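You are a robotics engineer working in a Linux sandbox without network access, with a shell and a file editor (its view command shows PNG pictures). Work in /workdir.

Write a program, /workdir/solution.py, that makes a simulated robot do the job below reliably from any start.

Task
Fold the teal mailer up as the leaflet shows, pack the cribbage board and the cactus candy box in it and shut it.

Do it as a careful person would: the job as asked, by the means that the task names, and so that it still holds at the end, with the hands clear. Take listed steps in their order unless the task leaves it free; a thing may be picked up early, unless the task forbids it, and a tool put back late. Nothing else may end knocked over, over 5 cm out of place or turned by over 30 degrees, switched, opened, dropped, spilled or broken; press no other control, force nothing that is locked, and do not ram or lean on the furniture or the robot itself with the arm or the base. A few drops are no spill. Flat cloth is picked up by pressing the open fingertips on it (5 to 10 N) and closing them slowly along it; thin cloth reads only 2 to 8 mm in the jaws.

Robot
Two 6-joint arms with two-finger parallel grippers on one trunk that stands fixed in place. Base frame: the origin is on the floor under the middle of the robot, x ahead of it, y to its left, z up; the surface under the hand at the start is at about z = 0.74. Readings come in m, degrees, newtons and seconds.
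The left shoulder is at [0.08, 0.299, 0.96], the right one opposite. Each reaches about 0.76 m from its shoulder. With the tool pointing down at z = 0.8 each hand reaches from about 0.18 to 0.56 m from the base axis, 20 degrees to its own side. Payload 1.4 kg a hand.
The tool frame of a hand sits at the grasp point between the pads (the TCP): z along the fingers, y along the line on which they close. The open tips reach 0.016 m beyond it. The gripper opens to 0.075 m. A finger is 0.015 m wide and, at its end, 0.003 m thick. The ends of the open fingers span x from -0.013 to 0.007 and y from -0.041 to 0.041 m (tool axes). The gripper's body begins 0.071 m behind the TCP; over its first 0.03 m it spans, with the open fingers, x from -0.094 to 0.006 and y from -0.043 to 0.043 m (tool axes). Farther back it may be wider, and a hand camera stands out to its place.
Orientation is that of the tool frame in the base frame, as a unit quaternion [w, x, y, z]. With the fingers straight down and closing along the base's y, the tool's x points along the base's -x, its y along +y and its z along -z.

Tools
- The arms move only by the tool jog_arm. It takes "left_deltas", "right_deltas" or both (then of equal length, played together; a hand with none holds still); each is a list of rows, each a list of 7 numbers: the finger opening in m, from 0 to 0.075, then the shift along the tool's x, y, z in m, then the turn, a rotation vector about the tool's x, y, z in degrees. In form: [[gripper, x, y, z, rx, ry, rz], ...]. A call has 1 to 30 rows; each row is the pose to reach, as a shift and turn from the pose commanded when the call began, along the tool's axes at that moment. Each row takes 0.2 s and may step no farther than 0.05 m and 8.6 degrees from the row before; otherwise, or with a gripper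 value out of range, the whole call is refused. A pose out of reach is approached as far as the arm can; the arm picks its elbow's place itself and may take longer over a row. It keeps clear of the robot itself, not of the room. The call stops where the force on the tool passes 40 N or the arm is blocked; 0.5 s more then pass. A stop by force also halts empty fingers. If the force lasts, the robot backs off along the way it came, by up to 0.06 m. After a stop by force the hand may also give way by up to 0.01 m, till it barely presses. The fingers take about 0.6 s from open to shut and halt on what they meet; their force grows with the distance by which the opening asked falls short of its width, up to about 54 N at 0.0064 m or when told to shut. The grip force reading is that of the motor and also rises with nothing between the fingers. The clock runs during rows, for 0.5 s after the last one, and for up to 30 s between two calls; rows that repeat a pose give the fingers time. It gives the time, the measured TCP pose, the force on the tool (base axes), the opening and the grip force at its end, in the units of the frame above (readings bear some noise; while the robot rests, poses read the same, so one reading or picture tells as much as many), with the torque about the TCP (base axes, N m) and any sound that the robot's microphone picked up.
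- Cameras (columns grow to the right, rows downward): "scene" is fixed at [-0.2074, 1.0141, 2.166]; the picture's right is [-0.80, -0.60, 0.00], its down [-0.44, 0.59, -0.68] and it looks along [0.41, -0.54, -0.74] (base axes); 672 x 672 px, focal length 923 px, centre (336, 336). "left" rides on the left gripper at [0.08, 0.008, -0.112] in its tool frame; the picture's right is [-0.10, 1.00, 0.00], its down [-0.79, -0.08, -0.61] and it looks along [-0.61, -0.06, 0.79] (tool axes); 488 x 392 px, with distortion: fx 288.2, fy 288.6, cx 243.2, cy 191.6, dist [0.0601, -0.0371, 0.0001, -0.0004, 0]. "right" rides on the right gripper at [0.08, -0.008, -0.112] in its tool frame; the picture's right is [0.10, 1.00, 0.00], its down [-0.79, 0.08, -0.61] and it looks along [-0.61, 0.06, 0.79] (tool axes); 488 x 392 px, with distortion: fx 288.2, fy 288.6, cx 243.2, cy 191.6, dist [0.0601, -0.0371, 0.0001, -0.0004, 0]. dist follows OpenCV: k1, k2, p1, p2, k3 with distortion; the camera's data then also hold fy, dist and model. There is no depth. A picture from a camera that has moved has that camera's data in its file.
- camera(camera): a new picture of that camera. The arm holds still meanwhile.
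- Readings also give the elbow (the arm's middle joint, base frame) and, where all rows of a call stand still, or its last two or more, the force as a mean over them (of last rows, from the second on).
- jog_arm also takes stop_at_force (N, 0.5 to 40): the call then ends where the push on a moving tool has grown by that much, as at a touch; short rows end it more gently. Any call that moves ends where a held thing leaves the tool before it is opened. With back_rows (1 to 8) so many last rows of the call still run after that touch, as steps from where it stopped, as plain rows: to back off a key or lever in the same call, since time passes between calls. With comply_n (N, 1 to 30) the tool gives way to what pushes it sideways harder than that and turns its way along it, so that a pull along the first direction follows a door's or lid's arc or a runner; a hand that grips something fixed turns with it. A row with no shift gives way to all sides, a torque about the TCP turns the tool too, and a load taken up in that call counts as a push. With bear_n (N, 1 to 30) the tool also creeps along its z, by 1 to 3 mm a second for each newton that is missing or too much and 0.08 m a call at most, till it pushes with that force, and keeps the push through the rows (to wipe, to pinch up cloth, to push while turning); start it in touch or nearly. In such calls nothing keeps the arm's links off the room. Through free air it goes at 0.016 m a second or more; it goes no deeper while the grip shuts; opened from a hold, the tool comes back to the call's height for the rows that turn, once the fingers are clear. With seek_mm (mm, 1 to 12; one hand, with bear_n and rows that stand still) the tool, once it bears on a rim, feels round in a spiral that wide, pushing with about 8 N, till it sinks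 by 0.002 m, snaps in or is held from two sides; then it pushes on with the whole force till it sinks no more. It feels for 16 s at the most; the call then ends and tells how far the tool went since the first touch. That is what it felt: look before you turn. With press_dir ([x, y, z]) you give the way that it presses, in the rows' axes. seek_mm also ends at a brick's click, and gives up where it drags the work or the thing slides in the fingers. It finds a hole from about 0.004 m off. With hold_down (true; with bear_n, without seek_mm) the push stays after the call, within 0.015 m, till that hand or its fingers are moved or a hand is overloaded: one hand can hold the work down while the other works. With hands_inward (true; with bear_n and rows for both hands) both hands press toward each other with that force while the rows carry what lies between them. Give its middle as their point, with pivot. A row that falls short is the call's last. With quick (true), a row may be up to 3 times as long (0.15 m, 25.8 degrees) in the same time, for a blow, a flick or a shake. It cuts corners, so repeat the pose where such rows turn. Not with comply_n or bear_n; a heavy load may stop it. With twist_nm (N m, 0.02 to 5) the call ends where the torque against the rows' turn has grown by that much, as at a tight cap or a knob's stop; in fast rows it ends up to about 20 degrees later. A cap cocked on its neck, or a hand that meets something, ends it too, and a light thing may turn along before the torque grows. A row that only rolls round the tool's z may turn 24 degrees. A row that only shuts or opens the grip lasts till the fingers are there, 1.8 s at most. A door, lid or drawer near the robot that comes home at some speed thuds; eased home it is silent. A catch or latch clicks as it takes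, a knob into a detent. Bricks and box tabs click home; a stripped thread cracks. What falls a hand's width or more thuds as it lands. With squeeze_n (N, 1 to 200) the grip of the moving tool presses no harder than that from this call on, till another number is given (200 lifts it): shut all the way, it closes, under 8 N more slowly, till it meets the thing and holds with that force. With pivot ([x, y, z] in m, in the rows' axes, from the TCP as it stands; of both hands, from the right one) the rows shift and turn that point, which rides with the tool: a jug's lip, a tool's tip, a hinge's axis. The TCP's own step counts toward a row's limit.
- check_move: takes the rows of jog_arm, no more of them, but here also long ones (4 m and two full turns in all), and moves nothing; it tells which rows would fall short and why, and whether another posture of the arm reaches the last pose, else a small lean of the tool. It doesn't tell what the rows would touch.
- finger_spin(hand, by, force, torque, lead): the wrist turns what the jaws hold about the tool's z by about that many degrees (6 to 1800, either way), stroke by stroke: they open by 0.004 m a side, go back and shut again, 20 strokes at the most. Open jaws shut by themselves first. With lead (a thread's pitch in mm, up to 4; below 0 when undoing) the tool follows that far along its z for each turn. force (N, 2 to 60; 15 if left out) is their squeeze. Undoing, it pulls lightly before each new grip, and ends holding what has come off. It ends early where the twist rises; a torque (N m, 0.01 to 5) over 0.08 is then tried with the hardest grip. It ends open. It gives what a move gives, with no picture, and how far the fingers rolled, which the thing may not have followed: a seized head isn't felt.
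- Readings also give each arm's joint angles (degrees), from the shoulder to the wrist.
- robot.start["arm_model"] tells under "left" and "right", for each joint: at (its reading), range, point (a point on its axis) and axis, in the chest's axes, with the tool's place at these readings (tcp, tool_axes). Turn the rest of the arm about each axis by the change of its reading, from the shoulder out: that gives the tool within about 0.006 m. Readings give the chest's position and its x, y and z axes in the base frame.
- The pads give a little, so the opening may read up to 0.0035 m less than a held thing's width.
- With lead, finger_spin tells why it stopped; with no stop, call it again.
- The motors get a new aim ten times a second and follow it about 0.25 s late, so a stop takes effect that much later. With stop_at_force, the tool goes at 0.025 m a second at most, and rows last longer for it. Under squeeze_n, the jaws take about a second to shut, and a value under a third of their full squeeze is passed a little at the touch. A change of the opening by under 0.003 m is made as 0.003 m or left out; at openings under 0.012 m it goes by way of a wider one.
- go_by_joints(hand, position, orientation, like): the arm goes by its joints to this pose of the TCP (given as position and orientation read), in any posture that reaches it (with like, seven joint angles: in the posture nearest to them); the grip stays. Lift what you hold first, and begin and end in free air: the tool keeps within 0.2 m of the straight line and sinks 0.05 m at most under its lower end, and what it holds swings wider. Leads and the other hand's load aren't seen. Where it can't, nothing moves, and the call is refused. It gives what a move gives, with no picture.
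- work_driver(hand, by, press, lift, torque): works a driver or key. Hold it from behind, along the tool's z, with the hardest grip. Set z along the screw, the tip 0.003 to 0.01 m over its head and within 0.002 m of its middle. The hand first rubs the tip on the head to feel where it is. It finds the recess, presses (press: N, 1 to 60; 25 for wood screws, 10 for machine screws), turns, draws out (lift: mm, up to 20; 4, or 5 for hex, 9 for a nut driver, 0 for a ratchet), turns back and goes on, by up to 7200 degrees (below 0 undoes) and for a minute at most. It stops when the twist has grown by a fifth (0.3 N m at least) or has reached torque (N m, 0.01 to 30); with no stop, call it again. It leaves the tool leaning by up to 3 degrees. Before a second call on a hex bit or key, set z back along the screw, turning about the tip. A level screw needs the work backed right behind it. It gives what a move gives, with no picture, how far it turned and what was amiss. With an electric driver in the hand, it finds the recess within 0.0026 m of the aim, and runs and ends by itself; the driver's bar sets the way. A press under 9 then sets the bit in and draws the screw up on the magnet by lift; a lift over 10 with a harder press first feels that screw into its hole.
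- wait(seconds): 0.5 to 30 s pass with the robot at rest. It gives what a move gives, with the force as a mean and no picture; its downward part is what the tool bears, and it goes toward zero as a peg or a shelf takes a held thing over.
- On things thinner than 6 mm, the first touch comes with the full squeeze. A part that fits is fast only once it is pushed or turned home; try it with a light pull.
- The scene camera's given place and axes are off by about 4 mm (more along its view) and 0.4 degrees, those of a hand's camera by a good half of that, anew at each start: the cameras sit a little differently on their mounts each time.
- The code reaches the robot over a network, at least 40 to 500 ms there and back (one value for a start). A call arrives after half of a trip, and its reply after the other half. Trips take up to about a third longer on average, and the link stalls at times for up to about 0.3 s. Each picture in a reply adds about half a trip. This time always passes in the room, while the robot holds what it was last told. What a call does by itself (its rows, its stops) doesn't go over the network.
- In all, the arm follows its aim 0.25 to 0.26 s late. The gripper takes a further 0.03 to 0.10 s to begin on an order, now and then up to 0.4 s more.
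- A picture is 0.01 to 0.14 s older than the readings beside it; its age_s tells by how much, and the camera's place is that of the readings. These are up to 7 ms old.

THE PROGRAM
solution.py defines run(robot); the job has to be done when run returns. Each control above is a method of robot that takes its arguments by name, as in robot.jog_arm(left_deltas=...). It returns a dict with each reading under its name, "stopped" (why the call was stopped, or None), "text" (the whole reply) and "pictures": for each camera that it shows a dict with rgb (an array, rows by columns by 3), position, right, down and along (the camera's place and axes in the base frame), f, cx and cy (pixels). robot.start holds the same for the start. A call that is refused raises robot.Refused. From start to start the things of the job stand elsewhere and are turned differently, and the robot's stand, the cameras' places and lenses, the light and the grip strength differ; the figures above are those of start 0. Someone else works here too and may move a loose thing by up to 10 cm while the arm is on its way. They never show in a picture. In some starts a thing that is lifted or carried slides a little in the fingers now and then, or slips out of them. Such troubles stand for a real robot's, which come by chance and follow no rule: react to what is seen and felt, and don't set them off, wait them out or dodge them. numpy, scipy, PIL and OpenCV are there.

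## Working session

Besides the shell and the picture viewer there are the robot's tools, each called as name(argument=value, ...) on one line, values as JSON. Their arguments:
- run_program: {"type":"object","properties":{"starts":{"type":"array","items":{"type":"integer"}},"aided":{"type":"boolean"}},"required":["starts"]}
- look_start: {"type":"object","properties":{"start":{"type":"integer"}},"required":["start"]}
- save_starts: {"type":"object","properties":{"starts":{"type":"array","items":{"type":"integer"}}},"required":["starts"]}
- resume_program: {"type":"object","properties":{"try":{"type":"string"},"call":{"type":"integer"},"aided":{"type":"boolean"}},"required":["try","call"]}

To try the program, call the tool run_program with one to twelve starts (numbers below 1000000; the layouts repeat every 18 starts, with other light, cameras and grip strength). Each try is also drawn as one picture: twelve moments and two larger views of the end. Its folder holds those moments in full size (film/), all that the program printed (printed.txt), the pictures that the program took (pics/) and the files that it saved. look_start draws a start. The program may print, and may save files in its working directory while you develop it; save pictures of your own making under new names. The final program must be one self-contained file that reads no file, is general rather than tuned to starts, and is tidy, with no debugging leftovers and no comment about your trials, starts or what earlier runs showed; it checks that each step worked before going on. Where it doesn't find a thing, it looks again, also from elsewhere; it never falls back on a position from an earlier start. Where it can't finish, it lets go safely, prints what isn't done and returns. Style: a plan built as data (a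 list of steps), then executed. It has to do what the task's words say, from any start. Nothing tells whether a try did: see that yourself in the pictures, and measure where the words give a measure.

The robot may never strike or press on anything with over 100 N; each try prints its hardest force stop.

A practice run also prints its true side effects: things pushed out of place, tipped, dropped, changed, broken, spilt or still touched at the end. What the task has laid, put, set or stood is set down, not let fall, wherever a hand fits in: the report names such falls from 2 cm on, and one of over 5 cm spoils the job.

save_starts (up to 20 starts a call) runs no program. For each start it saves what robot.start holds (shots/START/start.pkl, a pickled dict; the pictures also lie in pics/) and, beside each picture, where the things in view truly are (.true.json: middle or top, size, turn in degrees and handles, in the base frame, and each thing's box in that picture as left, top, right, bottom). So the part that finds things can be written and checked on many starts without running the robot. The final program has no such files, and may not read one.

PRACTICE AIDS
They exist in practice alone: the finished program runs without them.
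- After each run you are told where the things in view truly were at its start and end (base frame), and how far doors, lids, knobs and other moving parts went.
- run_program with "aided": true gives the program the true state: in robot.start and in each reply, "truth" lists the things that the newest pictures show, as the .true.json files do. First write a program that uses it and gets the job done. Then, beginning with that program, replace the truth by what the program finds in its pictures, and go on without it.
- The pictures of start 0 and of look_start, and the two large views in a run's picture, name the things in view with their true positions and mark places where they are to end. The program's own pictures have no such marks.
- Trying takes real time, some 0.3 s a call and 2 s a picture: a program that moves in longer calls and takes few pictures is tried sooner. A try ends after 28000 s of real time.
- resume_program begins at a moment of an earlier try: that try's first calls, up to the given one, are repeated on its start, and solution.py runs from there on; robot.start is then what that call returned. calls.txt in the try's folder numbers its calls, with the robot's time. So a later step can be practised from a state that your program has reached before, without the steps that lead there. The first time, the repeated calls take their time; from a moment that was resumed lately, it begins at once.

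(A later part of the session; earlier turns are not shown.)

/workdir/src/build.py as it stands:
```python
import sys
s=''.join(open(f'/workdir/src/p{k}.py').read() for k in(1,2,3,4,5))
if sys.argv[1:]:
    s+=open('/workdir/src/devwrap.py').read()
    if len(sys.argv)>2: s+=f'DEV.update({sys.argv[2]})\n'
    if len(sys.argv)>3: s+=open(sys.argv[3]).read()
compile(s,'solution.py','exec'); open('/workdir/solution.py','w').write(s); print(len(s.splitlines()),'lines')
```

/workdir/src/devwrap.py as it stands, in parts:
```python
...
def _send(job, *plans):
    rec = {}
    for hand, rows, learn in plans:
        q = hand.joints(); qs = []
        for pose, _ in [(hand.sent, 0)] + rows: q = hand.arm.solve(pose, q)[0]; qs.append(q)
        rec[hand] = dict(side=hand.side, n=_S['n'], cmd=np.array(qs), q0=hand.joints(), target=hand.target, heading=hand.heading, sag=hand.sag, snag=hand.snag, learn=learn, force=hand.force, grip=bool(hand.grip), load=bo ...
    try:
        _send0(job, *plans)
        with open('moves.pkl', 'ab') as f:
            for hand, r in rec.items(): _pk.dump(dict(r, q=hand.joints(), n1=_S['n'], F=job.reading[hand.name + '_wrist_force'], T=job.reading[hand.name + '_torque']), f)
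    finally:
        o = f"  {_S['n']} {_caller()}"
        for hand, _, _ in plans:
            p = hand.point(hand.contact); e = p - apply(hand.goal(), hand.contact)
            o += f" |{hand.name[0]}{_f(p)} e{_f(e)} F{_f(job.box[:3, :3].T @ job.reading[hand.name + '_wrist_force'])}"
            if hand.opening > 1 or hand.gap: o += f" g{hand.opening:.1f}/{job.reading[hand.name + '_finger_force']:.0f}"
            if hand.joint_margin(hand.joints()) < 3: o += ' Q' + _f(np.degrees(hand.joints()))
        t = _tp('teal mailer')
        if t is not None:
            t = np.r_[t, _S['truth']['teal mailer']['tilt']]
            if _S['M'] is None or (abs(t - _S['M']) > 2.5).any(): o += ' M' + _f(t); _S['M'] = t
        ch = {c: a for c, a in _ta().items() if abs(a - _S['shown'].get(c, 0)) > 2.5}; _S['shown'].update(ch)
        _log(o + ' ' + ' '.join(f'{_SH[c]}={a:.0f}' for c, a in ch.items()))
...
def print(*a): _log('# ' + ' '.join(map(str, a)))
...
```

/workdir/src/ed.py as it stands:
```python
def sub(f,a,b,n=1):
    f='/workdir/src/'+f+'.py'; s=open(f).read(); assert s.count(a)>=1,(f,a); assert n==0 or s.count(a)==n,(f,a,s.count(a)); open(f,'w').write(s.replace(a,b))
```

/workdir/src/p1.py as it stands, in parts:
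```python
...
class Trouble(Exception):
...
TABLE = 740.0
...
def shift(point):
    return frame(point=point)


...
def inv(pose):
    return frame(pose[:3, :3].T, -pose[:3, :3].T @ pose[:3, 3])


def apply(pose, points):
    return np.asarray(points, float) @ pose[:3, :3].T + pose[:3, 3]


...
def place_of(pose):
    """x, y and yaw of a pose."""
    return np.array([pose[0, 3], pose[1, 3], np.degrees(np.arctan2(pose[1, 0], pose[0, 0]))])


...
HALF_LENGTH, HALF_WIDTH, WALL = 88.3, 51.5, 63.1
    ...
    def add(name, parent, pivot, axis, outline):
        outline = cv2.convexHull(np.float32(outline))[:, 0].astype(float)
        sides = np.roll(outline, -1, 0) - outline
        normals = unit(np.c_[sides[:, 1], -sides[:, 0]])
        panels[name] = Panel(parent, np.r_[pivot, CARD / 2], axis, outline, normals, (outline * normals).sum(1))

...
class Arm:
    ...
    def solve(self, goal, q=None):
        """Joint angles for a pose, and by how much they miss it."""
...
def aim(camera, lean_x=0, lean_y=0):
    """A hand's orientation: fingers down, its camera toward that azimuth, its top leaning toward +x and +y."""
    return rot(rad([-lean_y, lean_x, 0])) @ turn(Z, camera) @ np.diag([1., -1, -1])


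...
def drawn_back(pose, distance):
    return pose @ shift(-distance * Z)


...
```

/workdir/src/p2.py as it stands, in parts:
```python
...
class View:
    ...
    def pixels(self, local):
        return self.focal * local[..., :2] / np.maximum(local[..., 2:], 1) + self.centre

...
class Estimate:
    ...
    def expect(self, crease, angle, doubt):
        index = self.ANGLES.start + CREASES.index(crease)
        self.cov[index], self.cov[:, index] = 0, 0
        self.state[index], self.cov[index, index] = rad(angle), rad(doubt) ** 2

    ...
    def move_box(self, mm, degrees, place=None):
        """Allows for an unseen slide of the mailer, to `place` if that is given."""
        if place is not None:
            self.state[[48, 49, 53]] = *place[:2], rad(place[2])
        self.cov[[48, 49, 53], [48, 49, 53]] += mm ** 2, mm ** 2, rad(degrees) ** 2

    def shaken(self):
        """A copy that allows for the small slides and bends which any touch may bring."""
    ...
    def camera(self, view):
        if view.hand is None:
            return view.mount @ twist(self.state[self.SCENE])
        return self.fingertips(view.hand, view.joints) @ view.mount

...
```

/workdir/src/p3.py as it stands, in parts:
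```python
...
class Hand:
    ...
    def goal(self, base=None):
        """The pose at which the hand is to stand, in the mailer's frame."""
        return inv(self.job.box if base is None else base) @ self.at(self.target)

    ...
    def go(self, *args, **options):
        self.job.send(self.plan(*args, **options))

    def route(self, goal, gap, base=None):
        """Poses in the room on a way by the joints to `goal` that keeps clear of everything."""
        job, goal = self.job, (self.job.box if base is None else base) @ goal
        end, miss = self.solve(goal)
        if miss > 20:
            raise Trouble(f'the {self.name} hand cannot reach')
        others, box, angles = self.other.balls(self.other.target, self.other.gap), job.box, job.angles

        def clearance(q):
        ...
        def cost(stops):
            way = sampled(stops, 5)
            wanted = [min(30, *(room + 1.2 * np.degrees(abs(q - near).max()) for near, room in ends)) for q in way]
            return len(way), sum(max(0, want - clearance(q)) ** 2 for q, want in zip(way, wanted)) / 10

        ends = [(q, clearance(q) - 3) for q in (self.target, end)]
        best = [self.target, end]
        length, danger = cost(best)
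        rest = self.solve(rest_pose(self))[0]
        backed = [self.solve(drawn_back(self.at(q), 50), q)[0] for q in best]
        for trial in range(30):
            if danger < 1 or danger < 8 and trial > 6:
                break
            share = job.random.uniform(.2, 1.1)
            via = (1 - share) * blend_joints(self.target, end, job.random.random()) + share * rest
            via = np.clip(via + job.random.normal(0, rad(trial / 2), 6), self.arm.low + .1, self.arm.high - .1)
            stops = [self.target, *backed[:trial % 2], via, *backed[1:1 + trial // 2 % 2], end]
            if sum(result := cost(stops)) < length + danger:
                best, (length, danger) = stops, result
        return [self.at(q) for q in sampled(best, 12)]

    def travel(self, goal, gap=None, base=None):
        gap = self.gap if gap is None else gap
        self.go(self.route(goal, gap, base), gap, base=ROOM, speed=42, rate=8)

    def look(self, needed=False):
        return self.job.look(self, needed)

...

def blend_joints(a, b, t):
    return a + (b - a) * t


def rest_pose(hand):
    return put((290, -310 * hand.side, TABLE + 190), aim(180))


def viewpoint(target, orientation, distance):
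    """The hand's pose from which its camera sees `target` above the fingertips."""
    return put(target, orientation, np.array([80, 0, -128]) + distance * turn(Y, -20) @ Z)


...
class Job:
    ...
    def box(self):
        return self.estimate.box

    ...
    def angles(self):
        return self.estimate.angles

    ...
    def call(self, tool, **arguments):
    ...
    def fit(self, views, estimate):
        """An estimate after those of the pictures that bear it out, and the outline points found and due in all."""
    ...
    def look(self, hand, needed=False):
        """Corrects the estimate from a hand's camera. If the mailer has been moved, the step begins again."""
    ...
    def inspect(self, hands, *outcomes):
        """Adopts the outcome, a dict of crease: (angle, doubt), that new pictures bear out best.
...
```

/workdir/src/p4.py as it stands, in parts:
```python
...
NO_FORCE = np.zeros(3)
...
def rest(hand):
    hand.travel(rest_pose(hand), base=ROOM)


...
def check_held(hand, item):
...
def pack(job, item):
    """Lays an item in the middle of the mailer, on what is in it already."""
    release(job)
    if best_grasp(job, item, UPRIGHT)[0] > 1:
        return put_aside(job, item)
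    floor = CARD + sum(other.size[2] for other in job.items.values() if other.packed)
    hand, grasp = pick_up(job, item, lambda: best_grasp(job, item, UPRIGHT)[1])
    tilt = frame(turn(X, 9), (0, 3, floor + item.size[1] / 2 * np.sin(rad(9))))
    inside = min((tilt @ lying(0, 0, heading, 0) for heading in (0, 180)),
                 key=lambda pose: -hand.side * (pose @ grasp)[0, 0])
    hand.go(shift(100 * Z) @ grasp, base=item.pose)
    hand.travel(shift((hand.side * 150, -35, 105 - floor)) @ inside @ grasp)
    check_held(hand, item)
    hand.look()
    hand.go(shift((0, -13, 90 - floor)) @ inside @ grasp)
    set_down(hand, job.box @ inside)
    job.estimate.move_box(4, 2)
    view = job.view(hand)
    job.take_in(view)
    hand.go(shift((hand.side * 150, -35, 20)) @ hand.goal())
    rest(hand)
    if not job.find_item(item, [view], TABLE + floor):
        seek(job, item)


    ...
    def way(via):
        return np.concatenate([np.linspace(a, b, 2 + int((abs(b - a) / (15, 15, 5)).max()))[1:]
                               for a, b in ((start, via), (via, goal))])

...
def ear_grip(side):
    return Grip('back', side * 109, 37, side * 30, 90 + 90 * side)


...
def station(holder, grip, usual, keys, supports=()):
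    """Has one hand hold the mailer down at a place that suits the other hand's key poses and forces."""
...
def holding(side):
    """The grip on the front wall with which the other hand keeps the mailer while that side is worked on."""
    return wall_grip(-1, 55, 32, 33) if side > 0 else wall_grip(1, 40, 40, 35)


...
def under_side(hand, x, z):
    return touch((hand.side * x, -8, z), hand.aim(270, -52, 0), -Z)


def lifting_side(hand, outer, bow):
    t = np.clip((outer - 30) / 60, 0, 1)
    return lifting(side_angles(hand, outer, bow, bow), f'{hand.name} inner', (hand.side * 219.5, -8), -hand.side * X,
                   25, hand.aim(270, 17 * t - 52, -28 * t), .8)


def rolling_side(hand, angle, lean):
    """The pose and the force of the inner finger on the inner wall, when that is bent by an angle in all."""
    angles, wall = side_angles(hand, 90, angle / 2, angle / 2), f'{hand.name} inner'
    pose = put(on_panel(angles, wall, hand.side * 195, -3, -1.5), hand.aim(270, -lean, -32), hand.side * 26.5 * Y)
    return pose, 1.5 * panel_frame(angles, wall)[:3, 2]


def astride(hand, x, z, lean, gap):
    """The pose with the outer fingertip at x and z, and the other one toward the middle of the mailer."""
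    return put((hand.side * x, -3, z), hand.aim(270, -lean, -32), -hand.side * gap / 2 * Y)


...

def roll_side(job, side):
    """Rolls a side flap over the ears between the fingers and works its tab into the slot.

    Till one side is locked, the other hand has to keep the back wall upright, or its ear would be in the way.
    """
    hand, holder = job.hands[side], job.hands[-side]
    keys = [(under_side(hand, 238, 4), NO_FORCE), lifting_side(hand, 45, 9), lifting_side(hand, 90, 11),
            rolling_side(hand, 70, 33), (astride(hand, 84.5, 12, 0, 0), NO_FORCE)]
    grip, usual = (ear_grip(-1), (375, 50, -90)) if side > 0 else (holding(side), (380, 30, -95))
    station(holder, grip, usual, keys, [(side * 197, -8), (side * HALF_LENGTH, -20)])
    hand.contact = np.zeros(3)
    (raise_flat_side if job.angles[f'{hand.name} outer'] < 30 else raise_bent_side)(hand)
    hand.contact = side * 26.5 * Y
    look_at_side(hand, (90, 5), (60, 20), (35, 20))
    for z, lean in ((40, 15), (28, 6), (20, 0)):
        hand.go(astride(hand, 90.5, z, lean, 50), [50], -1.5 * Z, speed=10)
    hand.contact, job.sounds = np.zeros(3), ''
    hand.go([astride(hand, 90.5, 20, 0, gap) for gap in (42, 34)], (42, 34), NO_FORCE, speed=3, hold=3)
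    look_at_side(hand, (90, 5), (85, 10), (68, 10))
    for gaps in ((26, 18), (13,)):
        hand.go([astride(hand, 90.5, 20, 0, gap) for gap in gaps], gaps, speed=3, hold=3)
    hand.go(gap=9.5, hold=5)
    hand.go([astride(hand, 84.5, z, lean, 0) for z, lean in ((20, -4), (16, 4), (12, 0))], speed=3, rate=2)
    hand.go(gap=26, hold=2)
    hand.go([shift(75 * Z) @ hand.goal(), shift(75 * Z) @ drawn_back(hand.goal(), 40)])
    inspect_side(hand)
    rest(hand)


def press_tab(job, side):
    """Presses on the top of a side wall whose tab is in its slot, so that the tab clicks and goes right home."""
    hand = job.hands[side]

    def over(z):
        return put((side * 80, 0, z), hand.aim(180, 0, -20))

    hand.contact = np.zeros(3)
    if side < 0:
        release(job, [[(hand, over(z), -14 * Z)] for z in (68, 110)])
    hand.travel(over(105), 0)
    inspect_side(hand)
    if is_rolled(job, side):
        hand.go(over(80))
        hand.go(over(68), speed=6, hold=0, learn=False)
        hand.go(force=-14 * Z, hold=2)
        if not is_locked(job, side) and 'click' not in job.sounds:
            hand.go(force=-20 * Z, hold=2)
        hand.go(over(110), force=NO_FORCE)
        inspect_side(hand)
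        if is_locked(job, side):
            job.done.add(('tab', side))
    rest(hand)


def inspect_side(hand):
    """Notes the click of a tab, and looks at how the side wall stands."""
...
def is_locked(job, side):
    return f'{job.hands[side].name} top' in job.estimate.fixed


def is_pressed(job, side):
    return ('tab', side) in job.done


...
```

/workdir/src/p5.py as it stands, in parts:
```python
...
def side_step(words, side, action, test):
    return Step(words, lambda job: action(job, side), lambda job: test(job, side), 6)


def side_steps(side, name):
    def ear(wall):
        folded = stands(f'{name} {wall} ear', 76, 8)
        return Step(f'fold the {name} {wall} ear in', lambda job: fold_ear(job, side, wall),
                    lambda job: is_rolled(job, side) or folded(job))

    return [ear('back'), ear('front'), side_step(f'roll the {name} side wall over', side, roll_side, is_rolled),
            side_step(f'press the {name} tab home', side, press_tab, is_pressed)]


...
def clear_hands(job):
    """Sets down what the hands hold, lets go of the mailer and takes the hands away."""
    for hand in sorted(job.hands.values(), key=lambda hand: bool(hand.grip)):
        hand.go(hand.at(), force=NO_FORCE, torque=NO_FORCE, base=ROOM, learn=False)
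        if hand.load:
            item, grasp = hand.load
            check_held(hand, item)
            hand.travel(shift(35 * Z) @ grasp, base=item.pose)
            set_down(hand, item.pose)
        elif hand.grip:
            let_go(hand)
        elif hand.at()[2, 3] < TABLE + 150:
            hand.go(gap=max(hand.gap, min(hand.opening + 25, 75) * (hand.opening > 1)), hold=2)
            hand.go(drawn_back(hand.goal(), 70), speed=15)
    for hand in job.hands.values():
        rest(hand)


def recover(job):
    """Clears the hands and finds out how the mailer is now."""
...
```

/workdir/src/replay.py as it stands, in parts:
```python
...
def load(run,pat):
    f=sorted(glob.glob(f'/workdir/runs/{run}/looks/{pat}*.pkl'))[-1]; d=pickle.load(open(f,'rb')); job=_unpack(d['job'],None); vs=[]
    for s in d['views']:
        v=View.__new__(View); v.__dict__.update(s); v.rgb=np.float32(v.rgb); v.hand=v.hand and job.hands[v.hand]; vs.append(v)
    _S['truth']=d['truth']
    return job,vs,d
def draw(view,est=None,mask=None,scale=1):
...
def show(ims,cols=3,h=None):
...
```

```bash
cd /workdir && W=200 ./lg 111_start12 985 1075 | head -90
```

```text
985 crease_flap |l[-26 -5 142] e[-1 3 0] F[-1 -3 5] g44.0/0 li=18 fl=108
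988 crease_flap |l[-25 26 212] e[0 -1 0] F[-1 -2 0] g44.0/0 li=7 fl=64
991 LOOK lrs 238/331 l[2 -7 0] r[1 -5 0] box[375 44 -92] err[8 3 0] fr=89 ba=88(91) li=13(7) fl=59(64) lt=87(93) li=91(87) lw=89 rt=86(89) ri=91 rw=90
  inspect fl64>61 232/349 | fl40>59 236/331 | fl15>15 138/313
== shut the lid | call 991 t=1093 real=1016 cpu=126 chk=139 | box[375 44 -92] err[8 3 0] fr=89 ba=88(91) li=13(7) fl=59(64) lt=87(93) li=91(87) lw=89 rt=86(89) ri=91 rw=90
993 fold_flap_under |l[-10 11 211] e[0 0 2] F[0 0 1] g70.1/0 
994 LOOK l 85/113 l[-1 7 0] box[369 45 -93] err[2 4 -1] fr=89 ba=88(91) li=9 fl=65 lt=87(93) li=91(87) lw=89 rt=86(89) ri=91 rw=90
996 fold_flap_under |l[-10 16 178] e[1 -2 -2] F[1 2 0] g70.1/0 fl=69
998 fold_flap_under |l[-11 11 148] e[-1 2 -1] F[0 -2 1] g60.1/0 li=11 fl=105
1000 fold_flap_under |l[-11 7 146] e[-1 7 2] F[-1 -2 3] g37.2/3 fl=112
  ! {'stopped': 'stopped in row 5 (left hand): the held thing left the tool; the commanded pose is now the measured one', 'stopped in row 5 (left hand)': 'the held thing left the tool; the commanded p
1004 fold_flap_under |l[-11 8 145] e[-1 4 9] F[0 0 5] g27.0/3 fl=124
1006 shut_lid |l[-9 -4 113] e[2 4 3] F[1 1 2] g27.0/4 li=50 fl=128
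1008 shut_lid |l[-10 -19 87] e[1 1 -2] F[1 -1 4] g27.0/4 li=72
1010 shut_lid |l[-11 -22 85] e[0 2 -5] F[0 0 1] g70.4/1 M[363 42 -91 0] fl=103
1011 LOOK l 48/58 l[1 5 -1] box[364 48 -91] err[1 6 0] fr=89 ba=88(91) li=77(73) fl=105 lt=87(92) li=91(87) lw=89 rt=86(88) ri=91 rw=90
1013 shut_lid |l[-8 -20 64] e[2 0 -5] F[0 1 3] g70.4/0 li=91 fl=89
1015 shut_lid |l[-8 -21 62] e[2 -1 -6] F[0 1 12] g70.4/0 
1018 shut_lid |l[-10 -21 146] e[1 -1 -2] F[0 0 -1] g70.4/0 M[357 47 -91 0] 
1020 rest |l[-292 -81 191] e[-2 0 -1] F[1 1 0] g70.4/0 
1023 LOOK lrs 203/319 l[3 1 0] r[2 -1 0] box[364 50 -91] err[7 3 0] fr=89 ba=88(91) li=50(92) fl=83(88) lt=87(92) li=91(87) lw=97(89) rt=86(88) ri=91 rw=90
  inspect li90>90 fl88>88 180/316 | li62>65 fl105>105 191/348 | li10>10 fl80>80 186/339 | li40>50 fl80>67 200/318
== shut the lid | call 1023 t=1141 real=1055 cpu=135 chk=143 | box[364 50 -91] err[7 3 0] fr=89 ba=88(91) li=50(92) fl=83(88) lt=87(92) li=91(87) lw=97(89) rt=86(88) ri=91 rw=90
1025 fold_flap_under |l[-9 -39 139] e[1 0 -1] F[-1 -1 0] g70.4/0 
1026 LOOK l BAD 26/99 l[0 0 0] box[364 50 -91] err[7 3 0] fr=89 ba=88(91) li=50(92) fl=83(88) lt=87(92) li=91(87) lw=97(89) rt=86(88) ri=91 rw=90
1028 LOOK lrs 138/284 l[-34 12 0] r[-37 -29 0] box[364 50 -91] err[7 3 0] fr=89 ba=88(91) li=56(92) fl=82(88) lt=87(92) li=91(87) lw=97(89) rt=86(88) ri=91 rw=90
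1030 fold_flap_under |l[-9 -41 102] e[2 1 0] F[-1 -1 1] g70.4/0 
1032 fold_flap_under |l[-15 -36 88] e[-5 -2 -7] F[0 -1 0] g60.5/0 
1034 fold_flap_under |l[-13 -40 83] e[-3 1 -6] F[-1 0 0] g37.5/0 
1036 fold_flap_under |l[-13 -36 81] e[-2 -4 -6] F[-1 -1 0] g28.5/0 
1038 shut_lid |l[-14 -11 85] e[-4 -8 -8] F[-1 -1 0] g70.4/0 
1039 LOOK l 52/83 l[2 5 0] box[359 52 -91] err[2 5 0] fr=89 ba=88(91) li=87(91) fl=105(88) lt=87(92) li=91(87) lw=97(89) rt=86(88) ri=91 rw=90
1041 shut_lid |l[-16 -19 63] e[-5 -7 -5] F[0 0 6] g70.4/0 
1043 shut_lid |l[-16 -19 62] e[-6 -8 -6] F[0 0 14] g70.4/0 
1046 shut_lid |l[-8 -12 148] e[2 0 0] F[0 0 -1] g70.4/0 
1048 rest |l[-287 -76 191] e[0 -2 -1] F[-1 0 0] g70.4/0 
1051 LOOK lrs 215/321 l[-1 -3 1] r[-2 -5 0] box[363 50 -91] err[6 3 0] fr=88 ba=88(91) li=50(92) fl=83(88) lt=87(92) li=91(87) lw=99(89) rt=86(88) ri=91 rw=91
  inspect li90>90 fl88>88 197/320 | li62>68 fl105>105 201/346 | li10>10 fl80>80 197/331 | li40>50 fl80>83 217/324
== shut the lid | call 1051 t=1189 real=1089 cpu=148 chk=148 | box[363 50 -91] err[6 3 0] fr=88 ba=88(91) li=50(92) fl=83(88) lt=87(92) li=91(87) lw=99(89) rt=86(88) ri=91 rw=91
1053 fold_flap_under |l[-8 -39 138] e[2 -1 -2] F[-1 -1 0] g70.4/0 
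1054 LOOK l BAD 26/99 l[0 0 0] box[363 50 -91] err[6 3 0] fr=88 ba=88(91) li=50(92) fl=83(88) lt=87(92) li=91(87) lw=99(89) rt=86(88) ri=91 rw=91
1056 LOOK lrs 140/251 l[-10 11 -1] r[-13 -36 0] box[363 50 -91] err[6 3 0] fr=88 ba=88(91) li=54(92) fl=83(88) lt=87(92) li=91(87) lw=99(89) rt=86(88) ri=91 rw=91
1058 fold_flap_under |l[-10 -41 104] e[0 1 1] F[0 -1 0] g70.4/0 
1060 fold_flap_under |l[-15 -36 88] e[-5 -2 -8] F[0 -1 0] g60.5/0 
1062 fold_flap_under |l[-13 -39 85] e[-3 2 -5] F[-1 0 -1] g37.5/0 
1064 fold_flap_under |l[-12 -35 83] e[-2 -3 -5] F[0 0 0] g28.5/0 
1066 shut_lid |l[-17 -4 79] e[-5 -2 -7] F[1 1 0] g28.5/0 
1068 shut_lid |l[-16 -15 79] e[-4 -8 -8] F[-1 -1 1] g70.1/0 
1069 LOOK l 55/108 l[2 10 0] box[355 54 -88] err[-2 7 3] fr=88 ba=88(91) li=88(91) fl=97(88) lt=87(92) li=91(88) lw=99(89) rt=86(88) ri=91 rw=91
1071 shut_lid |l[-16 -19 64] e[-6 -8 -5] F[-1 1 4] g70.1/0 
1073 shut_lid |l[-16 -20 63] e[-6 -8 -6] F[0 0 12] g70.1/0 
```

```bash
cd /workdir && cat > /tmp/a.py <<'E'
exec(open('/workdir/src/replay.py').read())
job,views,d=load('111_start12','1023_inspect')
ims=[]
for o in (d['outcomes'][0],d['outcomes'][3]):
    e=job.estimate.shaken()
    for c,b in o.items(): e.expect(c,*b)
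    r=job.fit(views,e); print(o,r[1:],{k:round(v) for k,v in r[0].angles.items()},place_of(r[0].box))
    for v in views:
        im=draw(v,r[0],scale=2)
        if v.hand is None:
            p=v.pixels(apply(inv(r[0].camera(v)),r[0].box[:3,3])[None])[0]*2
            x,y=p.astype(int); im=im[max(0,y-200):y+150,x-200:x+200]
        ims.append(im)
show(ims,3,520)
E
python3 /tmp/a.py
```

```text
{'lid': (90, 3), 'flap': (88, 3)} (np.float64(180.0), np.float64(316.0)) {'front': 89, 'back': 88, 'lid': 90, 'flap': 88, 'left front ear': 90, 'left back ear': 90, 'left outer': 90, 'left top': 87, 'left inner': 91, 'left wing': 89, 'right front ear': 90, 'right back ear': 90, 'right outer': 90, 'right top': 86, 'right inner': 91, 'right wing': 90} [364.2  50.3 -91. ]
{'lid': (40, 10), 'flap': (80, 15)} (np.float64(199.0), np.float64(316.0)) {'front': 89, 'back': 88, 'lid': 50, 'flap': 73, 'left front ear': 90, 'left back ear': 90, 'left outer': 90, 'left top': 87, 'left inner': 91, 'left wing': 97, 'right front ear': 90, 'right back ear': 90, 'right outer': 90, 'right top': 86, 'right inner': 91, 'right wing': 90} [363.8  50.1 -90.9]
```

View /workdir/pics/m.png

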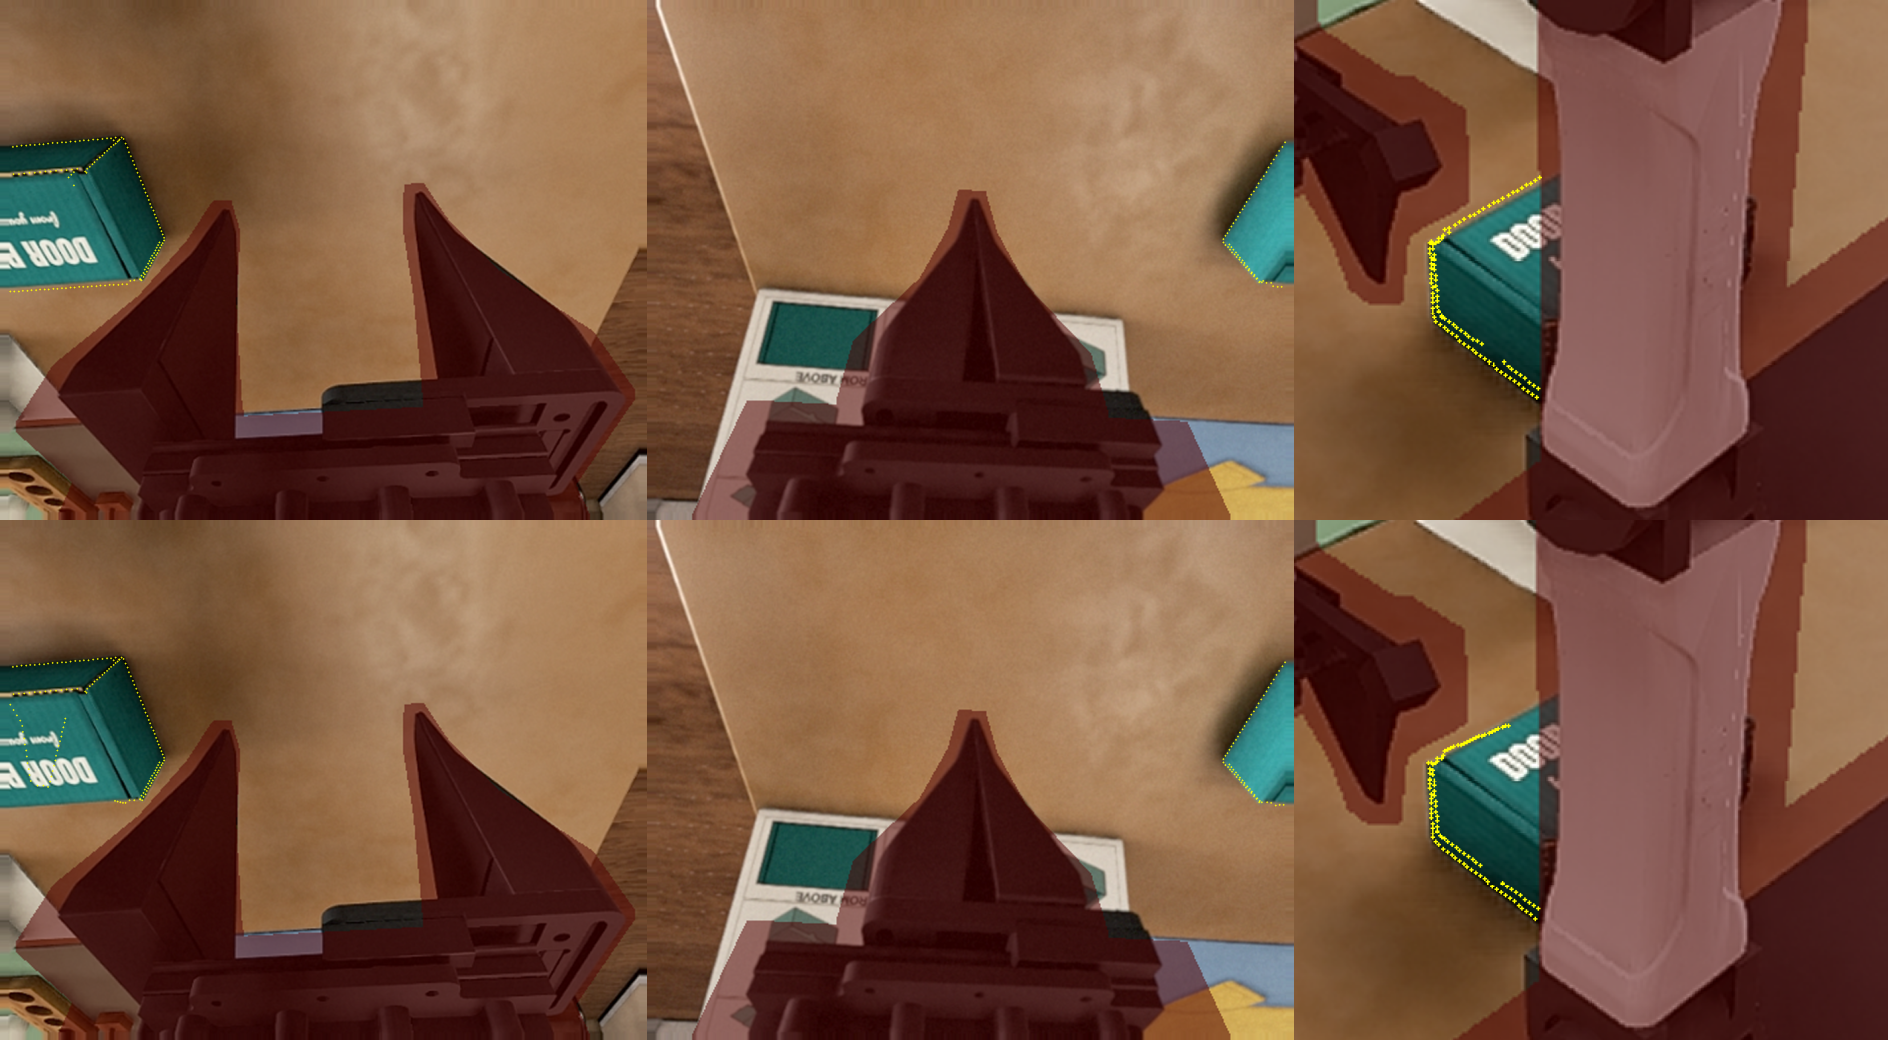

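```bash
cd /workdir && grep -n "viewpoint" src/p*.py; sed -n 1,306p src/p1.py | grep -n "def \|^class \|^[A-Z_, ]* = " ; sed -n '/^def aim/,/^def touch/p' src/p1.py; sed -n '/^def mailer_shape/,/^$/p' src/p*.py; sed -n 1,130p src/p3.py
```

```text
src/p3.py:350:def viewpoint(target, orientation, distance):
23:class Trouble(Exception):
31:X, Y, Z = np.eye(3)
32:ROOM = np.eye(4)
33:TABLE = 740.0
36:def rot(vector):
40:def rotvec(matrix):
44:def turn(axis, degrees):
48:def frame(rotation=ROOM[:3, :3], point=(0, 0, 0)):
54:def shift(point):
58:def twist(values):
62:def inv(pose):
66:def apply(pose, points):
70:def unit(vectors):
74:def blend(a, b, t):
78:def apart(a, b):
83:def wrap(degrees):
87:def lying(x, y, yaw, z=TABLE):
91:def place_of(pose):
96:def block(xs, ys, zs):
100:def rigid(axes):
107:CARD = 3.0
108:HALF_LENGTH, HALF_WIDTH, WALL = 88.3, 51.5, 63.1
109:RIM = HALF_WIDTH + WALL
110:HOLLOW = block((-78, 78), (-46, 46), (CARD, 55))
114:def blank_panels():
118:    def add(name, parent, pivot, axis, outline):
124:    def mirrored(half, signs):
146:PANELS = blank_panels()
147:CREASES = list(PANELS)[1:]
150:def panel_frame(angles, name):
159:def on_panel(angles, name, x, y, z=0):
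163:def outside(panel, points):
168:def mailer_shape(angles):
173:def rides_on(name, crease):
177:def outline_samples(step=4):
181:    def walk(name, corners, hole=False):
200:OUTLINE = outline_samples()
201:RIDES = np.array([[rides_on(name, crease) for crease in CREASES] for name in PANELS])
206:TIP = shift(16 * Z)
207:SHELF = block((-140, 160), (-450, 450), (818, 893))
210:class Arm:
212:    JOINTS = [0, 1, 3, 4, 5, 6]
213:    WEIGHT = np.array([1, 1, 1, 200, 200, 200])
215:    def __init__(self, start, name):
224:    def chain(self, q):
234:    def forward(self, q):
237:    def jacobian(self, q, at=(0, 0, 0)):
241:    def solve(self, goal, q=None):
256:    def links(self, q):
266:def hand_shape(side, gap):
279:def hand_cloud(side, gap):
286:def aim(camera, lean_x=0, lean_y=0):
291:def put(point, orientation, spot=(0, 0, 0)):
296:def drawn_back(pose, distance):
300:def corner(orientation, direction):
305:def touch(point, orientation, direction):
def aim(camera, lean_x=0, lean_y=0):
    """A hand's orientation: fingers down, its camera toward that azimuth, its top leaning toward +x and +y."""
    return rot(rad([-lean_y, lean_x, 0])) @ turn(Z, camera) @ np.diag([1., -1, -1])


def put(point, orientation, spot=(0, 0, 0)):
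    """The hand's pose that has its `spot` at `point`."""
    return frame(orientation, point) @ shift(-np.asarray(spot, float))


def drawn_back(pose, distance):
    return pose @ shift(-distance * Z)


def corner(orientation, direction):
    """The spot of the shut fingertips that leads in a direction."""
    return np.clip(orientation.T @ direction / .15, -1, 1) * (7, 3, 0)


def touch(point, orientation, direction):
def mailer_shape(angles):
    return [apply(panel_frame(angles, name), np.insert(panel.outline, 2, CARD / 2, 1))
            for name, panel in PANELS.items()]



# ------------------------------------------------------------------------------------------- the table and the items

def hue(rgb):
    """0 for red to 1 for yellow."""
    return (rgb[..., 1] - rgb[..., 2]) / np.maximum(rgb[..., 0] - rgb[..., 2], 1)


def is_warm(rgb):
    return (rgb[..., 0] > 50) & (rgb[..., 0] > 1.07 * rgb[..., 2]) & (hue(rgb) > .3) & (hue(rgb) < 1.1)


def is_brown(rgb):
    return is_warm(rgb) & (rgb[..., 0] > 1.3 * rgb[..., 2]) & (hue(rgb) < .75)


def is_table(rgb, tint):
    return is_brown(rgb) & (abs(hue(rgb) - tint) < .08)


def filled(mask, size):
    return cv2.morphologyEx(np.uint8(mask), cv2.MORPH_CLOSE, np.ones((size, size), np.uint8)) > 0


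def pale_wood(view):
    """Pixels that are yellower and brighter than the table, or brown in the mailer: all of them, and the sure ones."""
    rgb, table = view.rgb, np.float32(view.table & is_table(view.rgb, view.tint))
    around = cv2.blur(rgb[..., 1] * table, (121, 121)) / (cv2.blur(table, (121, 121)) + 1e-6)
    yellow = is_warm(rgb) & ((hue(rgb) > view.tint + .07) | (rgb[..., 0] > 250)) & (rgb[..., 2] > .4 * rgb[..., 0])
    shaded = view.inside & (rgb[..., 0] > rgb[..., 1]) & (rgb[..., 1] > rgb[..., 2] + 6)
    return (yellow & (rgb[..., 1] > ratio * around) | shaded for ratio in (1.3, 1.45))


def pink(view):
    """Pixels that may be pink, and those that surely are."""
    red, green, blue = np.moveaxis(view.rgb, 2, 0)
    return (red > 1.12 * green + 8) & (blue > green), (red > 1.3 * green + 10) & (blue > 1.12 * green + 3)


class Item:
    """A box-shaped thing to pack. `place` is its x, y and yaw in the room, `floor` the height of its underside."""

    def __init__(self, name, size, colour):
        self.name, self.size, self.colour = name, np.array(size), colour
        self.shape = [block(*np.outer(size[:2], (-.5, .5)), (0, size[2]))]
        self.place, self.floor, self.packed = None, TABLE, False

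    @property
    def pose(self):
        return lying(*self.place, self.floor)

    @property
    def side(self):
        return -1 if self.place[1] > 0 else 1

    def mask(self, view, camera):
        """The patches of its colour that are not too large or too small for it, with their holes filled."""
        maybe, sure = self.colour(view)
        maybe = cv2.morphologyEx(np.uint8(filled(maybe & view.table & ~view.hidden, 3)), cv2.MORPH_OPEN, np.ones((3, 3)))
        mask = np.zeros_like(maybe)
        for border in cv2.findContours(maybe, cv2.RETR_EXTERNAL, cv2.CHAIN_APPROX_SIMPLE)[0]:
            hull = cv2.convexHull(border)
            width, length = sorted(cv2.minAreaRect(np.float32(view.on_plane(camera, hull[:, 0], TABLE + 15)[:, :2]))[1])
            patch = cv2.fillConvexPoly(np.zeros_like(mask), hull, 1)
            if 12 < width < self.size[1] + 45 and length < self.size[0] + 50 and sure[patch > 0].mean() > .15:
                mask |= patch
        return mask > 0

    def distance(self, points):
        return norm(np.maximum(abs(apply(inv(lying(*self.place)), points)[..., :2]) - self.size[:2] / 2, 0), axis=-1)


def table_edge(tops, places, axis, default):
    """The first place, going outward along an axis of pictures from above, at which the table ends in a long line."""
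    order = np.argsort(abs(places - 600 * (axis == 0)))
    votes = seen = np.zeros(len(places) - 6)
    for rgb, sight, table in tops:
        rgb, sight, table = (np.moveaxis(image, axis, 0)[order] for image in (np.log(rgb + 20), sight, table))
        sharp, lasting = norm(rgb[2:-4] - rgb[4:-2], axis=2) > .2, norm(rgb[:-6] - rgb[6:], axis=2) > .25
        clear = table[:-6] & sight[6:]
        votes, seen = votes + (clear & sharp & lasting).sum(1), seen + clear.sum(1)
    ends = places[order][3:-3][(votes > 20) & (votes > .5 * seen)]
    return ends[0] if len(ends) else default


def stand_corner(tops, xs, ys, default):
    """The near left corner of the leaflet's stand: the end of the line where the table meets white card."""
    bare = np.any([table for _, _, table in tops], 0)
    border = []
    for rgb, sight, table in tops:
        white = sight & (rgb.min(2) > .75 * rgb.max(2)) & (rgb.min(2) > 90)
        rows, columns = np.nonzero(table[:-8] & ~white[1:-7] & white[2:-6] & ~bare[8:])
        border += list(zip(xs[rows + 2], ys[columns]))
    if len(border) < 25:
        return default
    border = np.array(border)
    lines = (abs(border @ (1, slope) - x) < 8 for slope in np.arange(-.15, .151, .025) for x in xs)
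    foot = border[max(lines, key=np.count_nonzero)]
    foot = foot[(abs(foot[:, 1, None] - foot[:, 1]) < 30).sum(1) > 5]
    if len(foot) < 20:
        return default
    end = foot[:, 1].max()
    return np.array([np.median(foot[foot[:, 1] > end - 100, 0]) - 5, end + 10.])


class Room:
    """What limits the work: the table's edges, the leaflet's stand and the robot's own shelf."""
    LEAN, STAND_LENGTH = rad(35), 360

    def __init__(self):
        self.front, self.left, self.right = 150, 580, -580
        self.stand = np.array([900., -700])
        self.berth = 0

    def measure(self, views, cameras):
        def tops(xs, ys):
            points = np.stack([*np.meshgrid(xs, ys, indexing='ij'), np.full((len(xs), len(ys)), TABLE)], -1)
            for view, camera in zip(views, cameras):
                rgb, sight = view.from_above(camera, points)
                yield rgb, sight & ~is_teal(rgb), sight & is_table(rgb, view.tint)

        xs = np.arange(130, 370, 5)
        self.front = table_edge(tops(xs, np.arange(-440, 440, 5)), xs, 0, self.front)
        xs, ys = np.arange(self.front + 20, self.front + 260, 5), np.arange(380, 600, 5)
        self.left = table_edge(tops(xs, ys), ys, 1, self.left)
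        self.right = table_edge(tops(xs, -ys), -ys, 1, self.right)
        xs, ys = np.arange(380, 780, 5), np.arange(-600, 200, 5)
        self.stand = stand_corner(list(tops(xs, ys)), xs, ys, self.stand)
```

```bash
cd /workdir && cat sm lg; for d in runs/11[01]_start*; do echo "## $d"; awk '/^== /{step=$0} /TROUBLE/ && (step ~ /pack|aside/){print substr(step,1,45), "|", substr($0,1,90); print "    ", substr(p2,1,200); print "    ", substr(p1,1,150)} {p2=p1; p1=$0}' $d/log.txt | cut -c1-170 | grep -v "^     *!" ; done | head -70
```

```text
#!/usr/bin/env python3
import sys,glob,re
for d in sorted(glob.glob(f'/workdir/runs/{sys.argv[1]}*'),key=lambda d:(d.split('_')[0],int(d.split('start')[1]))):
    L=open(d+'/log.txt').read().splitlines(); out=[]; n=0; last=None; bad=0
    for l in L:
        m=re.match(r'\s+(\d+) ',l)
        if m: n=int(m.group(1))
        if l.startswith('=='):
            name=l[3:].split(' |')[0]; c=re.search(r'call (\d+)',l).group(1)
            sh=''.join(w[0] if w not in('left','right') else w[0].upper() for w in name.replace("lid's",'').split() if w not in('the','in','over','home'))
            out.append(f'{sh}{c}' if sh!=last else f'+{c}'); last=sh
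        elif 'TROUBLE' in l: out.append(f'[!{n} {l.split("TROUBLE ")[1][:70]}]')
        elif l.startswith('#   ') and not any(l[4:40] in o for o in out[-1:]): out.append(f'[r!{n} {l[4:70]}]')
        elif 'BAD' in l: out.append(f'b{n}')
        elif "'heard'" in l: out.append('<'+re.search(r"'heard': '([^']*)'",l).group(1)+f'{n}>')
        elif 'Traceback' in l: out.append('CRASH '+L[-3][:150])
    t=[l for l in L if l.startswith('==')][-1]
    print(d.split('/')[-1],re.search(r't=\d+ real=\d+ cpu=\d+',t).group(0),' '.join(out))
#!/bin/bash
# lg RUN [from-call [to-call]] : compact log
f=$(ls -d /workdir/runs/$1* | tail -1)/log.txt
awk -v a=${2:-0} -v b=${3:-99999} '{ if ($1 ~ /^[0-9]+$/) n=$1; if (n>=a && n<=b) print }' $f | grep -v '^# [a-z]' | sed -E "s/ (lfe|lbe|rfe|rbe|lo|ro)=(89|90|91)( |$)/ /g; s/ (lfe|lbe|rfe|rbe|lo|ro)=(89|90|91)( |$)/ /g; s/ (lt|rt)=8[3-6](\(8[0-9]\))? (li|ri)=9[3-5](\(9[0-9]\))?//g; s/:[0-9]+ \|/ |/; s/-0([] ])/0\1/g; s/^  //" | cut -c1-${W:-190}
## runs/110_start10
== put the cribbage board aside | call 17 t=1 |   TROUBLE a move was stopped: stopped in row 4 (left hand): the held thing left the tool; 
       28 pick_up:1327 |l[134 333 40] e[0 0 0] F[-0 -1 -0] g32.3/0 
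## runs/110_start4
## runs/110_start6
== put the candy box aside | call 39 t=39 rea |   TROUBLE the candy box is not in the hand
       52 check_held:1314 |r[435 119 73] e[-0 -1 0] F[-0 -0 1] g64.1/0 
       55 ITEM candy 3v [446 -203 181] err[-6 8 3]
## runs/110_start7
## runs/110_start8
## runs/110_start9
== put the cribbage board aside | call 17 t=1 |   TROUBLE the left hand cannot reach
       20 ITEM cribb 1v [694 118 -23] err[13 -6 -0]
       22 pick_up:1322 |l[-98 260 23] e[-4 -3 -6] F[-3 -3 0] g75.0/0 
== pack the candy box | call 657 t=674 real=6 |   TROUBLE the candy box is not in the hand
       670 check_held:1314 |r[420 76 41] e[-1 -1 1] F[0 -0 -0] g64.0/0 
       673 ITEM candy 3v [507 -347 -171] err[-3 1 -2]
## runs/111_start10
## runs/111_start11
== put the candy box aside | call 39 t=40 rea |   TROUBLE the arm would meet the robot's body
         CHECK right hand would fall short: row 2, 3, 4 (row 2: the arm would meet the robot's body; short by 0.01 m and 0.0 degrees; no clear posture reaches the last po
       43 pick_up:1324 |r[208 -148 90] e[0 0 0] F[-2 1 0] g75.0/0 
== put the candy box aside | call 62 t=61 rea |   TROUBLE the arm would meet the robot's body
         CHECK right hand would fall short: row 2, 3, 4 (row 2: the arm would meet the robot's body; short by 0.009 m and 0.0 degrees; no clear posture reaches the last p
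       66 pick_up:1324 |r[206 -153 87] e[0 0 0] F[-0 0 -1] g75.0/0 
## runs/111_start12
== pack the cribbage board | call 654 t=722 r |   TROUBLE a move was stopped: stopped in row 12 (left hand): the held thing left the tool;
       669 pack:1419 |l[-266 -34 181] e[0 0 0] F[-0 0 1] g31.9/0 
== pack the candy box | call 744 t=804 real=7 |   TROUBLE a move was stopped: stopped in row 17 (right hand): the held thing left the tool
       759 pack:1419 |r[171 -21 112] e[0 0 0] F[-1 0 -0] g45.0/0 
== put the candy box aside | call 781 t=832 r |   TROUBLE the candy box is not in the hand
       794 check_held:1316 |r[208 -8 72] e[3 -3 -3] F[-1 0 -1] g63.9/0 
       797 ITEM candy 3v [330 -183 73] err[8 3 -0]
## runs/111_start13
== pack the cribbage board | call 646 t=696 r |   TROUBLE the cribbage board is not in the hand
       659 check_held:1316 |l[-375 16 75] e[1 1 1] F[-0 0 -0] g51.2/0 
       662 ITEM cribb 3v [305 357 30] err[-7 12 -2]
== pack the candy box | call 732 t=768 real=7 |   TROUBLE a move was stopped: stopped in row 1 (right hand): the held thing left the tool;
       747 pack:1419 |r[438 -26 103] e[0 0 0] F[-0 -0 -0] g44.8/0 
## runs/111_start14
## runs/111_start15
== pack the cribbage board | call 632 t=752 r |   TROUBLE a move was stopped: stopped in row 6 (left hand): the held thing left the tool; 
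       647 pack:1419 |l[-299 10 108] e[0 0 0] F[0 1 -0] g32.3/0 
== pack the candy box | call 722 t=836 real=7 |   TROUBLE a move was stopped: stopped in row 12 (right hand): the held thing left the tool
       737 pack:1419 |r[260 -24 153] e[0 0 0] F[-1 1 0] g45.0/0 
## runs/111_start16
== pack the candy box | call 669 t=744 real=7 |   TROUBLE the candy box is not in the hand
       682 check_held:1316 |r[438 -41 39] e[1 1 0] F[-0 -1 -1] g63.6/0 
       685 ITEM candy 3v [347 -330 180] err[-8 4 -0]
## runs/111_start17
== put the candy box aside | call 17 t=16 rea |   TROUBLE the candy box is not in the hand
       30 check_held:1316 |r[282 101 74] e[-0 1 0] F[-0 -0 -0] g64.0/0 
       33 ITEM candy 3v [435 -130 -68] err[3 4 -1]
```

```bash
cd /workdir && cat > /tmp/e.py <<'E'
exec(open('/workdir/src/ed.py').read())
sub('p3', '''    def route(self, goal, gap, base=None):''', '''    @contextmanager
    def gently(self, force):
        """Limits the force of the jaws for a while."""
        def limit(force):
            self.job.call('jog_arm', squeeze_n=force, **{self.name + '_deltas': [[self.sent_gap / 1000] + [0] * 6]})

        limit(force)
        try:
            yield
        finally:
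            limit(200)

    def route(self, goal, gap, base=None):''')
sub('p3', '''        rest = self.solve(rest_pose(self))[0]
''', '''        hub = self.solve(shift((90, 0, -145) if self.load else 0) @ rest_pose(self))[0]
''')
sub('p3', '''blend_joints(self.target, end, job.random.random()) + share * rest''', '''(self.target + (end - self.target) * job.random.random()) + share * hub''')
sub('p3', '''def blend_joints(a, b, t):
    return a + (b - a) * t


''', '')
sub('p4', '''    hand.go(shift(100 * Z) @ grasp, base=item.pose)
    hand.travel(shift((hand.side * 150, -35, 105 - floor)) @ inside @ grasp)
    check_held(hand, item)
''', '''    hand.travel(shift((hand.side * 205, -35, 35 - floor)) @ inside @ grasp)
    hand.go([shift((hand.side * x, -35, z - floor)) @ inside @ grasp for x, z in ((195, 85), (160, 100))])
    check_held(hand, item)
''')
sub('p4', '''def roll_side(job, side):
    """Rolls a side flap over the ears between the fingers and works its tab into the slot.

    Till one side is locked, the other hand has to keep the back wall upright, or its ear would be in the way.
    """
    hand, holder = job.hands[side], job.hands[-side]
    keys = [(under_side(hand, 238, 4), NO_FORCE), lifting_side(hand, 45, 9), lifting_side(hand, 90, 11),
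            rolling_side(hand, 70, 33), (astride(hand, 84.5, 12, 0, 0), NO_FORCE)]
    grip, usual = (ear_grip(-1), (375, 50, -90)) if side > 0 else (holding(side), (380, 30, -95))
    station(holder, grip, usual, keys, [(side * 197, -8), (side * HALF_LENGTH, -20)])
    hand.contact = np.zeros(3)
''', '''def hold_for_side(hand):
    """Till one side is locked, the other hand has to keep the back wall upright, or its ear would be in the way."""
    keys = [(under_side(hand, 238, 4), NO_FORCE), lifting_side(hand, 45, 9), lifting_side(hand, 90, 11),
            rolling_side(hand, 70, 33), (astride(hand, 84.5, 12, 0, 0), NO_FORCE)]
    grip, usual = (ear_grip(-1), (375, 50, -90)) if hand.side > 0 else (holding(hand.side), (380, 30, -95))
    station(hand.other, grip, usual, keys, [(hand.side * 197, -8), (hand.side * HALF_LENGTH, -20)])
    hand.contact = np.zeros(3)


def rock_side(hand):
    """Squeezes the double wall between the fingers and rocks it, so that its tab finds the slot."""
    with hand.gently(2):
        hand.go(gap=0, hold=8)
        hand.go([astride(hand, 84.5, z, lean, 0) for z, lean in ((20, -4), (16, 4), (12, 0))], speed=3, rate=2)
        hand.go(gap=26, hold=2)
    hand.go([shift(75 * Z) @ hand.goal(), shift(75 * Z) @ drawn_back(hand.goal(), 40)])
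    hand.job.done.add(('tab seated', hand.side))
    inspect_side(hand)
    rest(hand)


def roll_side(job, side):
    """Rolls a side flap over the ears between the fingers."""
    hand = job.hands[side]
    hold_for_side(hand)
''')
sub('p4', '''    hand.go(gap=9.5, hold=5)
    hand.go([astride(hand, 84.5, z, lean, 0) for z, lean in ((20, -4), (16, 4), (12, 0))], speed=3, rate=2)
    hand.go(gap=26, hold=2)
    hand.go([shift(75 * Z) @ hand.goal(), shift(75 * Z) @ drawn_back(hand.goal(), 40)])
    inspect_side(hand)
    rest(hand)
''', '''    rock_side(hand)


def seat_tab(job, side):
    """Takes a rolled side wall whose tab stands beside the slot between the fingers again."""
    hand = job.hands[side]
    hold_for_side(hand)
    hand.travel(astride(hand, 84.5, 95, 0, 0), 28)
    hand.look(needed=True)
    hand.go(astride(hand, 84.5, 20, 0, 0), speed=12)
    rock_side(hand)
''')
sub('p4', '''        if is_locked(job, side):
            job.done.add(('tab', side))
''', '''        if is_locked(job, side):
            job.done.add(('tab pressed', side))
        else:
            job.done.discard(('tab seated', side))
''')
sub('p4', '''def is_pressed(job, side):
    return ('tab', side) in job.done
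''', '''def is_seated(job, side):
    return is_locked(job, side) or ('tab seated', side) in job.done


def is_pressed(job, side):
    return ('tab pressed', side) in job.done
''')
sub('p5', '''            side_step(f'press the''', '''            side_step(f'work the {name} tab into its slot', side, seat_tab, is_seated),
            side_step(f'press the''')
sub('p4', '''    rest(hand)
    job.estimate.move_box(4, 2)
    job.inspect((hand, job.right, None), {'lid': (90, 3), 'flap': (88, 3)}, {'lid': (62, 10), 'flap': (105, 10)},
                *({'lid': (lid, 10), 'flap': (80, 15)} for lid in (10, 40)))''', '''    hand.travel(viewpoint((0, -10, 45), aim(180, -20), 290))
    job.estimate.move_box(4, 2)
    job.inspect((hand, job.right, None), {'back': (91, 1), 'lid': (90, 3), 'flap': (88, 3)},
                {'lid': (62, 10), 'flap': (105, 10)}, *({'lid': (lid, 10), 'flap': (80, 15)} for lid in (10, 40)))
    rest(hand)''')
sub('devwrap', '''            if hand.opening > 1 or''', '''            if rec[hand]['load']: o += f" top{max(p[2, 3] for p, _ in [r for h, rs, _ in plans if h is hand for r in rs]) - TABLE:.0f}"
            if hand.opening > 1 or''')
E
python3 /tmp/e.py; sed -n 1,35p src/p1.py; grep -n "def shift" -A3 src/p1.py; grep -n "def frame" -A5 src/p1.py
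```

```text
"""Folds a teal mailer, packs a cribbage board and a candy box in it and shuts it.

The job is the list PLAN at the end of the file. Each step has an action and a test of its result; a step is repeated
until the test holds. The cameras keep one estimate of the mailer's place, its crease angles and the arms' errors.

Lengths are in mm, angles in degrees (joints and the estimate: radians), forces in N. The mailer's frame has its
origin under the middle of the base, x to the right and y toward the lid; a crease is at 0 when flat and at 90 when
shut. A hand's frame is the tool frame moved to the fingertips.
"""
import re
from collections import namedtuple
from functools import lru_cache
from itertools import takewhile

import cv2
import numpy as np
from scipy.ndimage import map_coordinates
from scipy.optimize import minimize
from scipy.spatial.distance import cdist
from scipy.spatial.transform import Rotation


class Trouble(Exception):
    """Something did not go as planned; the step has to begin again."""


# ---------------------------------------------------------------------------------------------------------- geometry

rad = np.radians
norm = np.linalg.norm
X, Y, Z = np.eye(3)
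ROOM = np.eye(4)
TABLE = 740.0


54:def shift(point):
55-    return frame(point=point)
56-
57-
48:def frame(rotation=ROOM[:3, :3], point=(0, 0, 0)):
49-    result = ROOM.copy()
50-    result[:3, :3], result[:3, 3] = rotation, point
51-    return result
52-
53-
```

```bash
cd /workdir && python3 - <<'E'
exec(open('/workdir/src/ed.py').read())
sub('p1','from collections import namedtuple\n','from collections import namedtuple\nfrom contextlib import contextmanager\n')
E
python3 src/build.py dev "halt=6" && ./sm 111_start11 | cut -c1-900
```

```text
2456 lines
111_start11 t=892 real=834 cpu=127 fmai0 pcba17 +39 [!43 the arm would meet the robot's body] +62 [!66 the arm would meet the robot's body] +81 sbip103 +126 lfw145 +180 +204 +226 rfw248 mfwsu270 rbw295 mbwsu336 fRbe361 fRfe398 rRsw424 pRt501 <click510> fLbe517 fLfe566 rLsw592 pLt648 +682 +702 +722 +742 +762 E790
```

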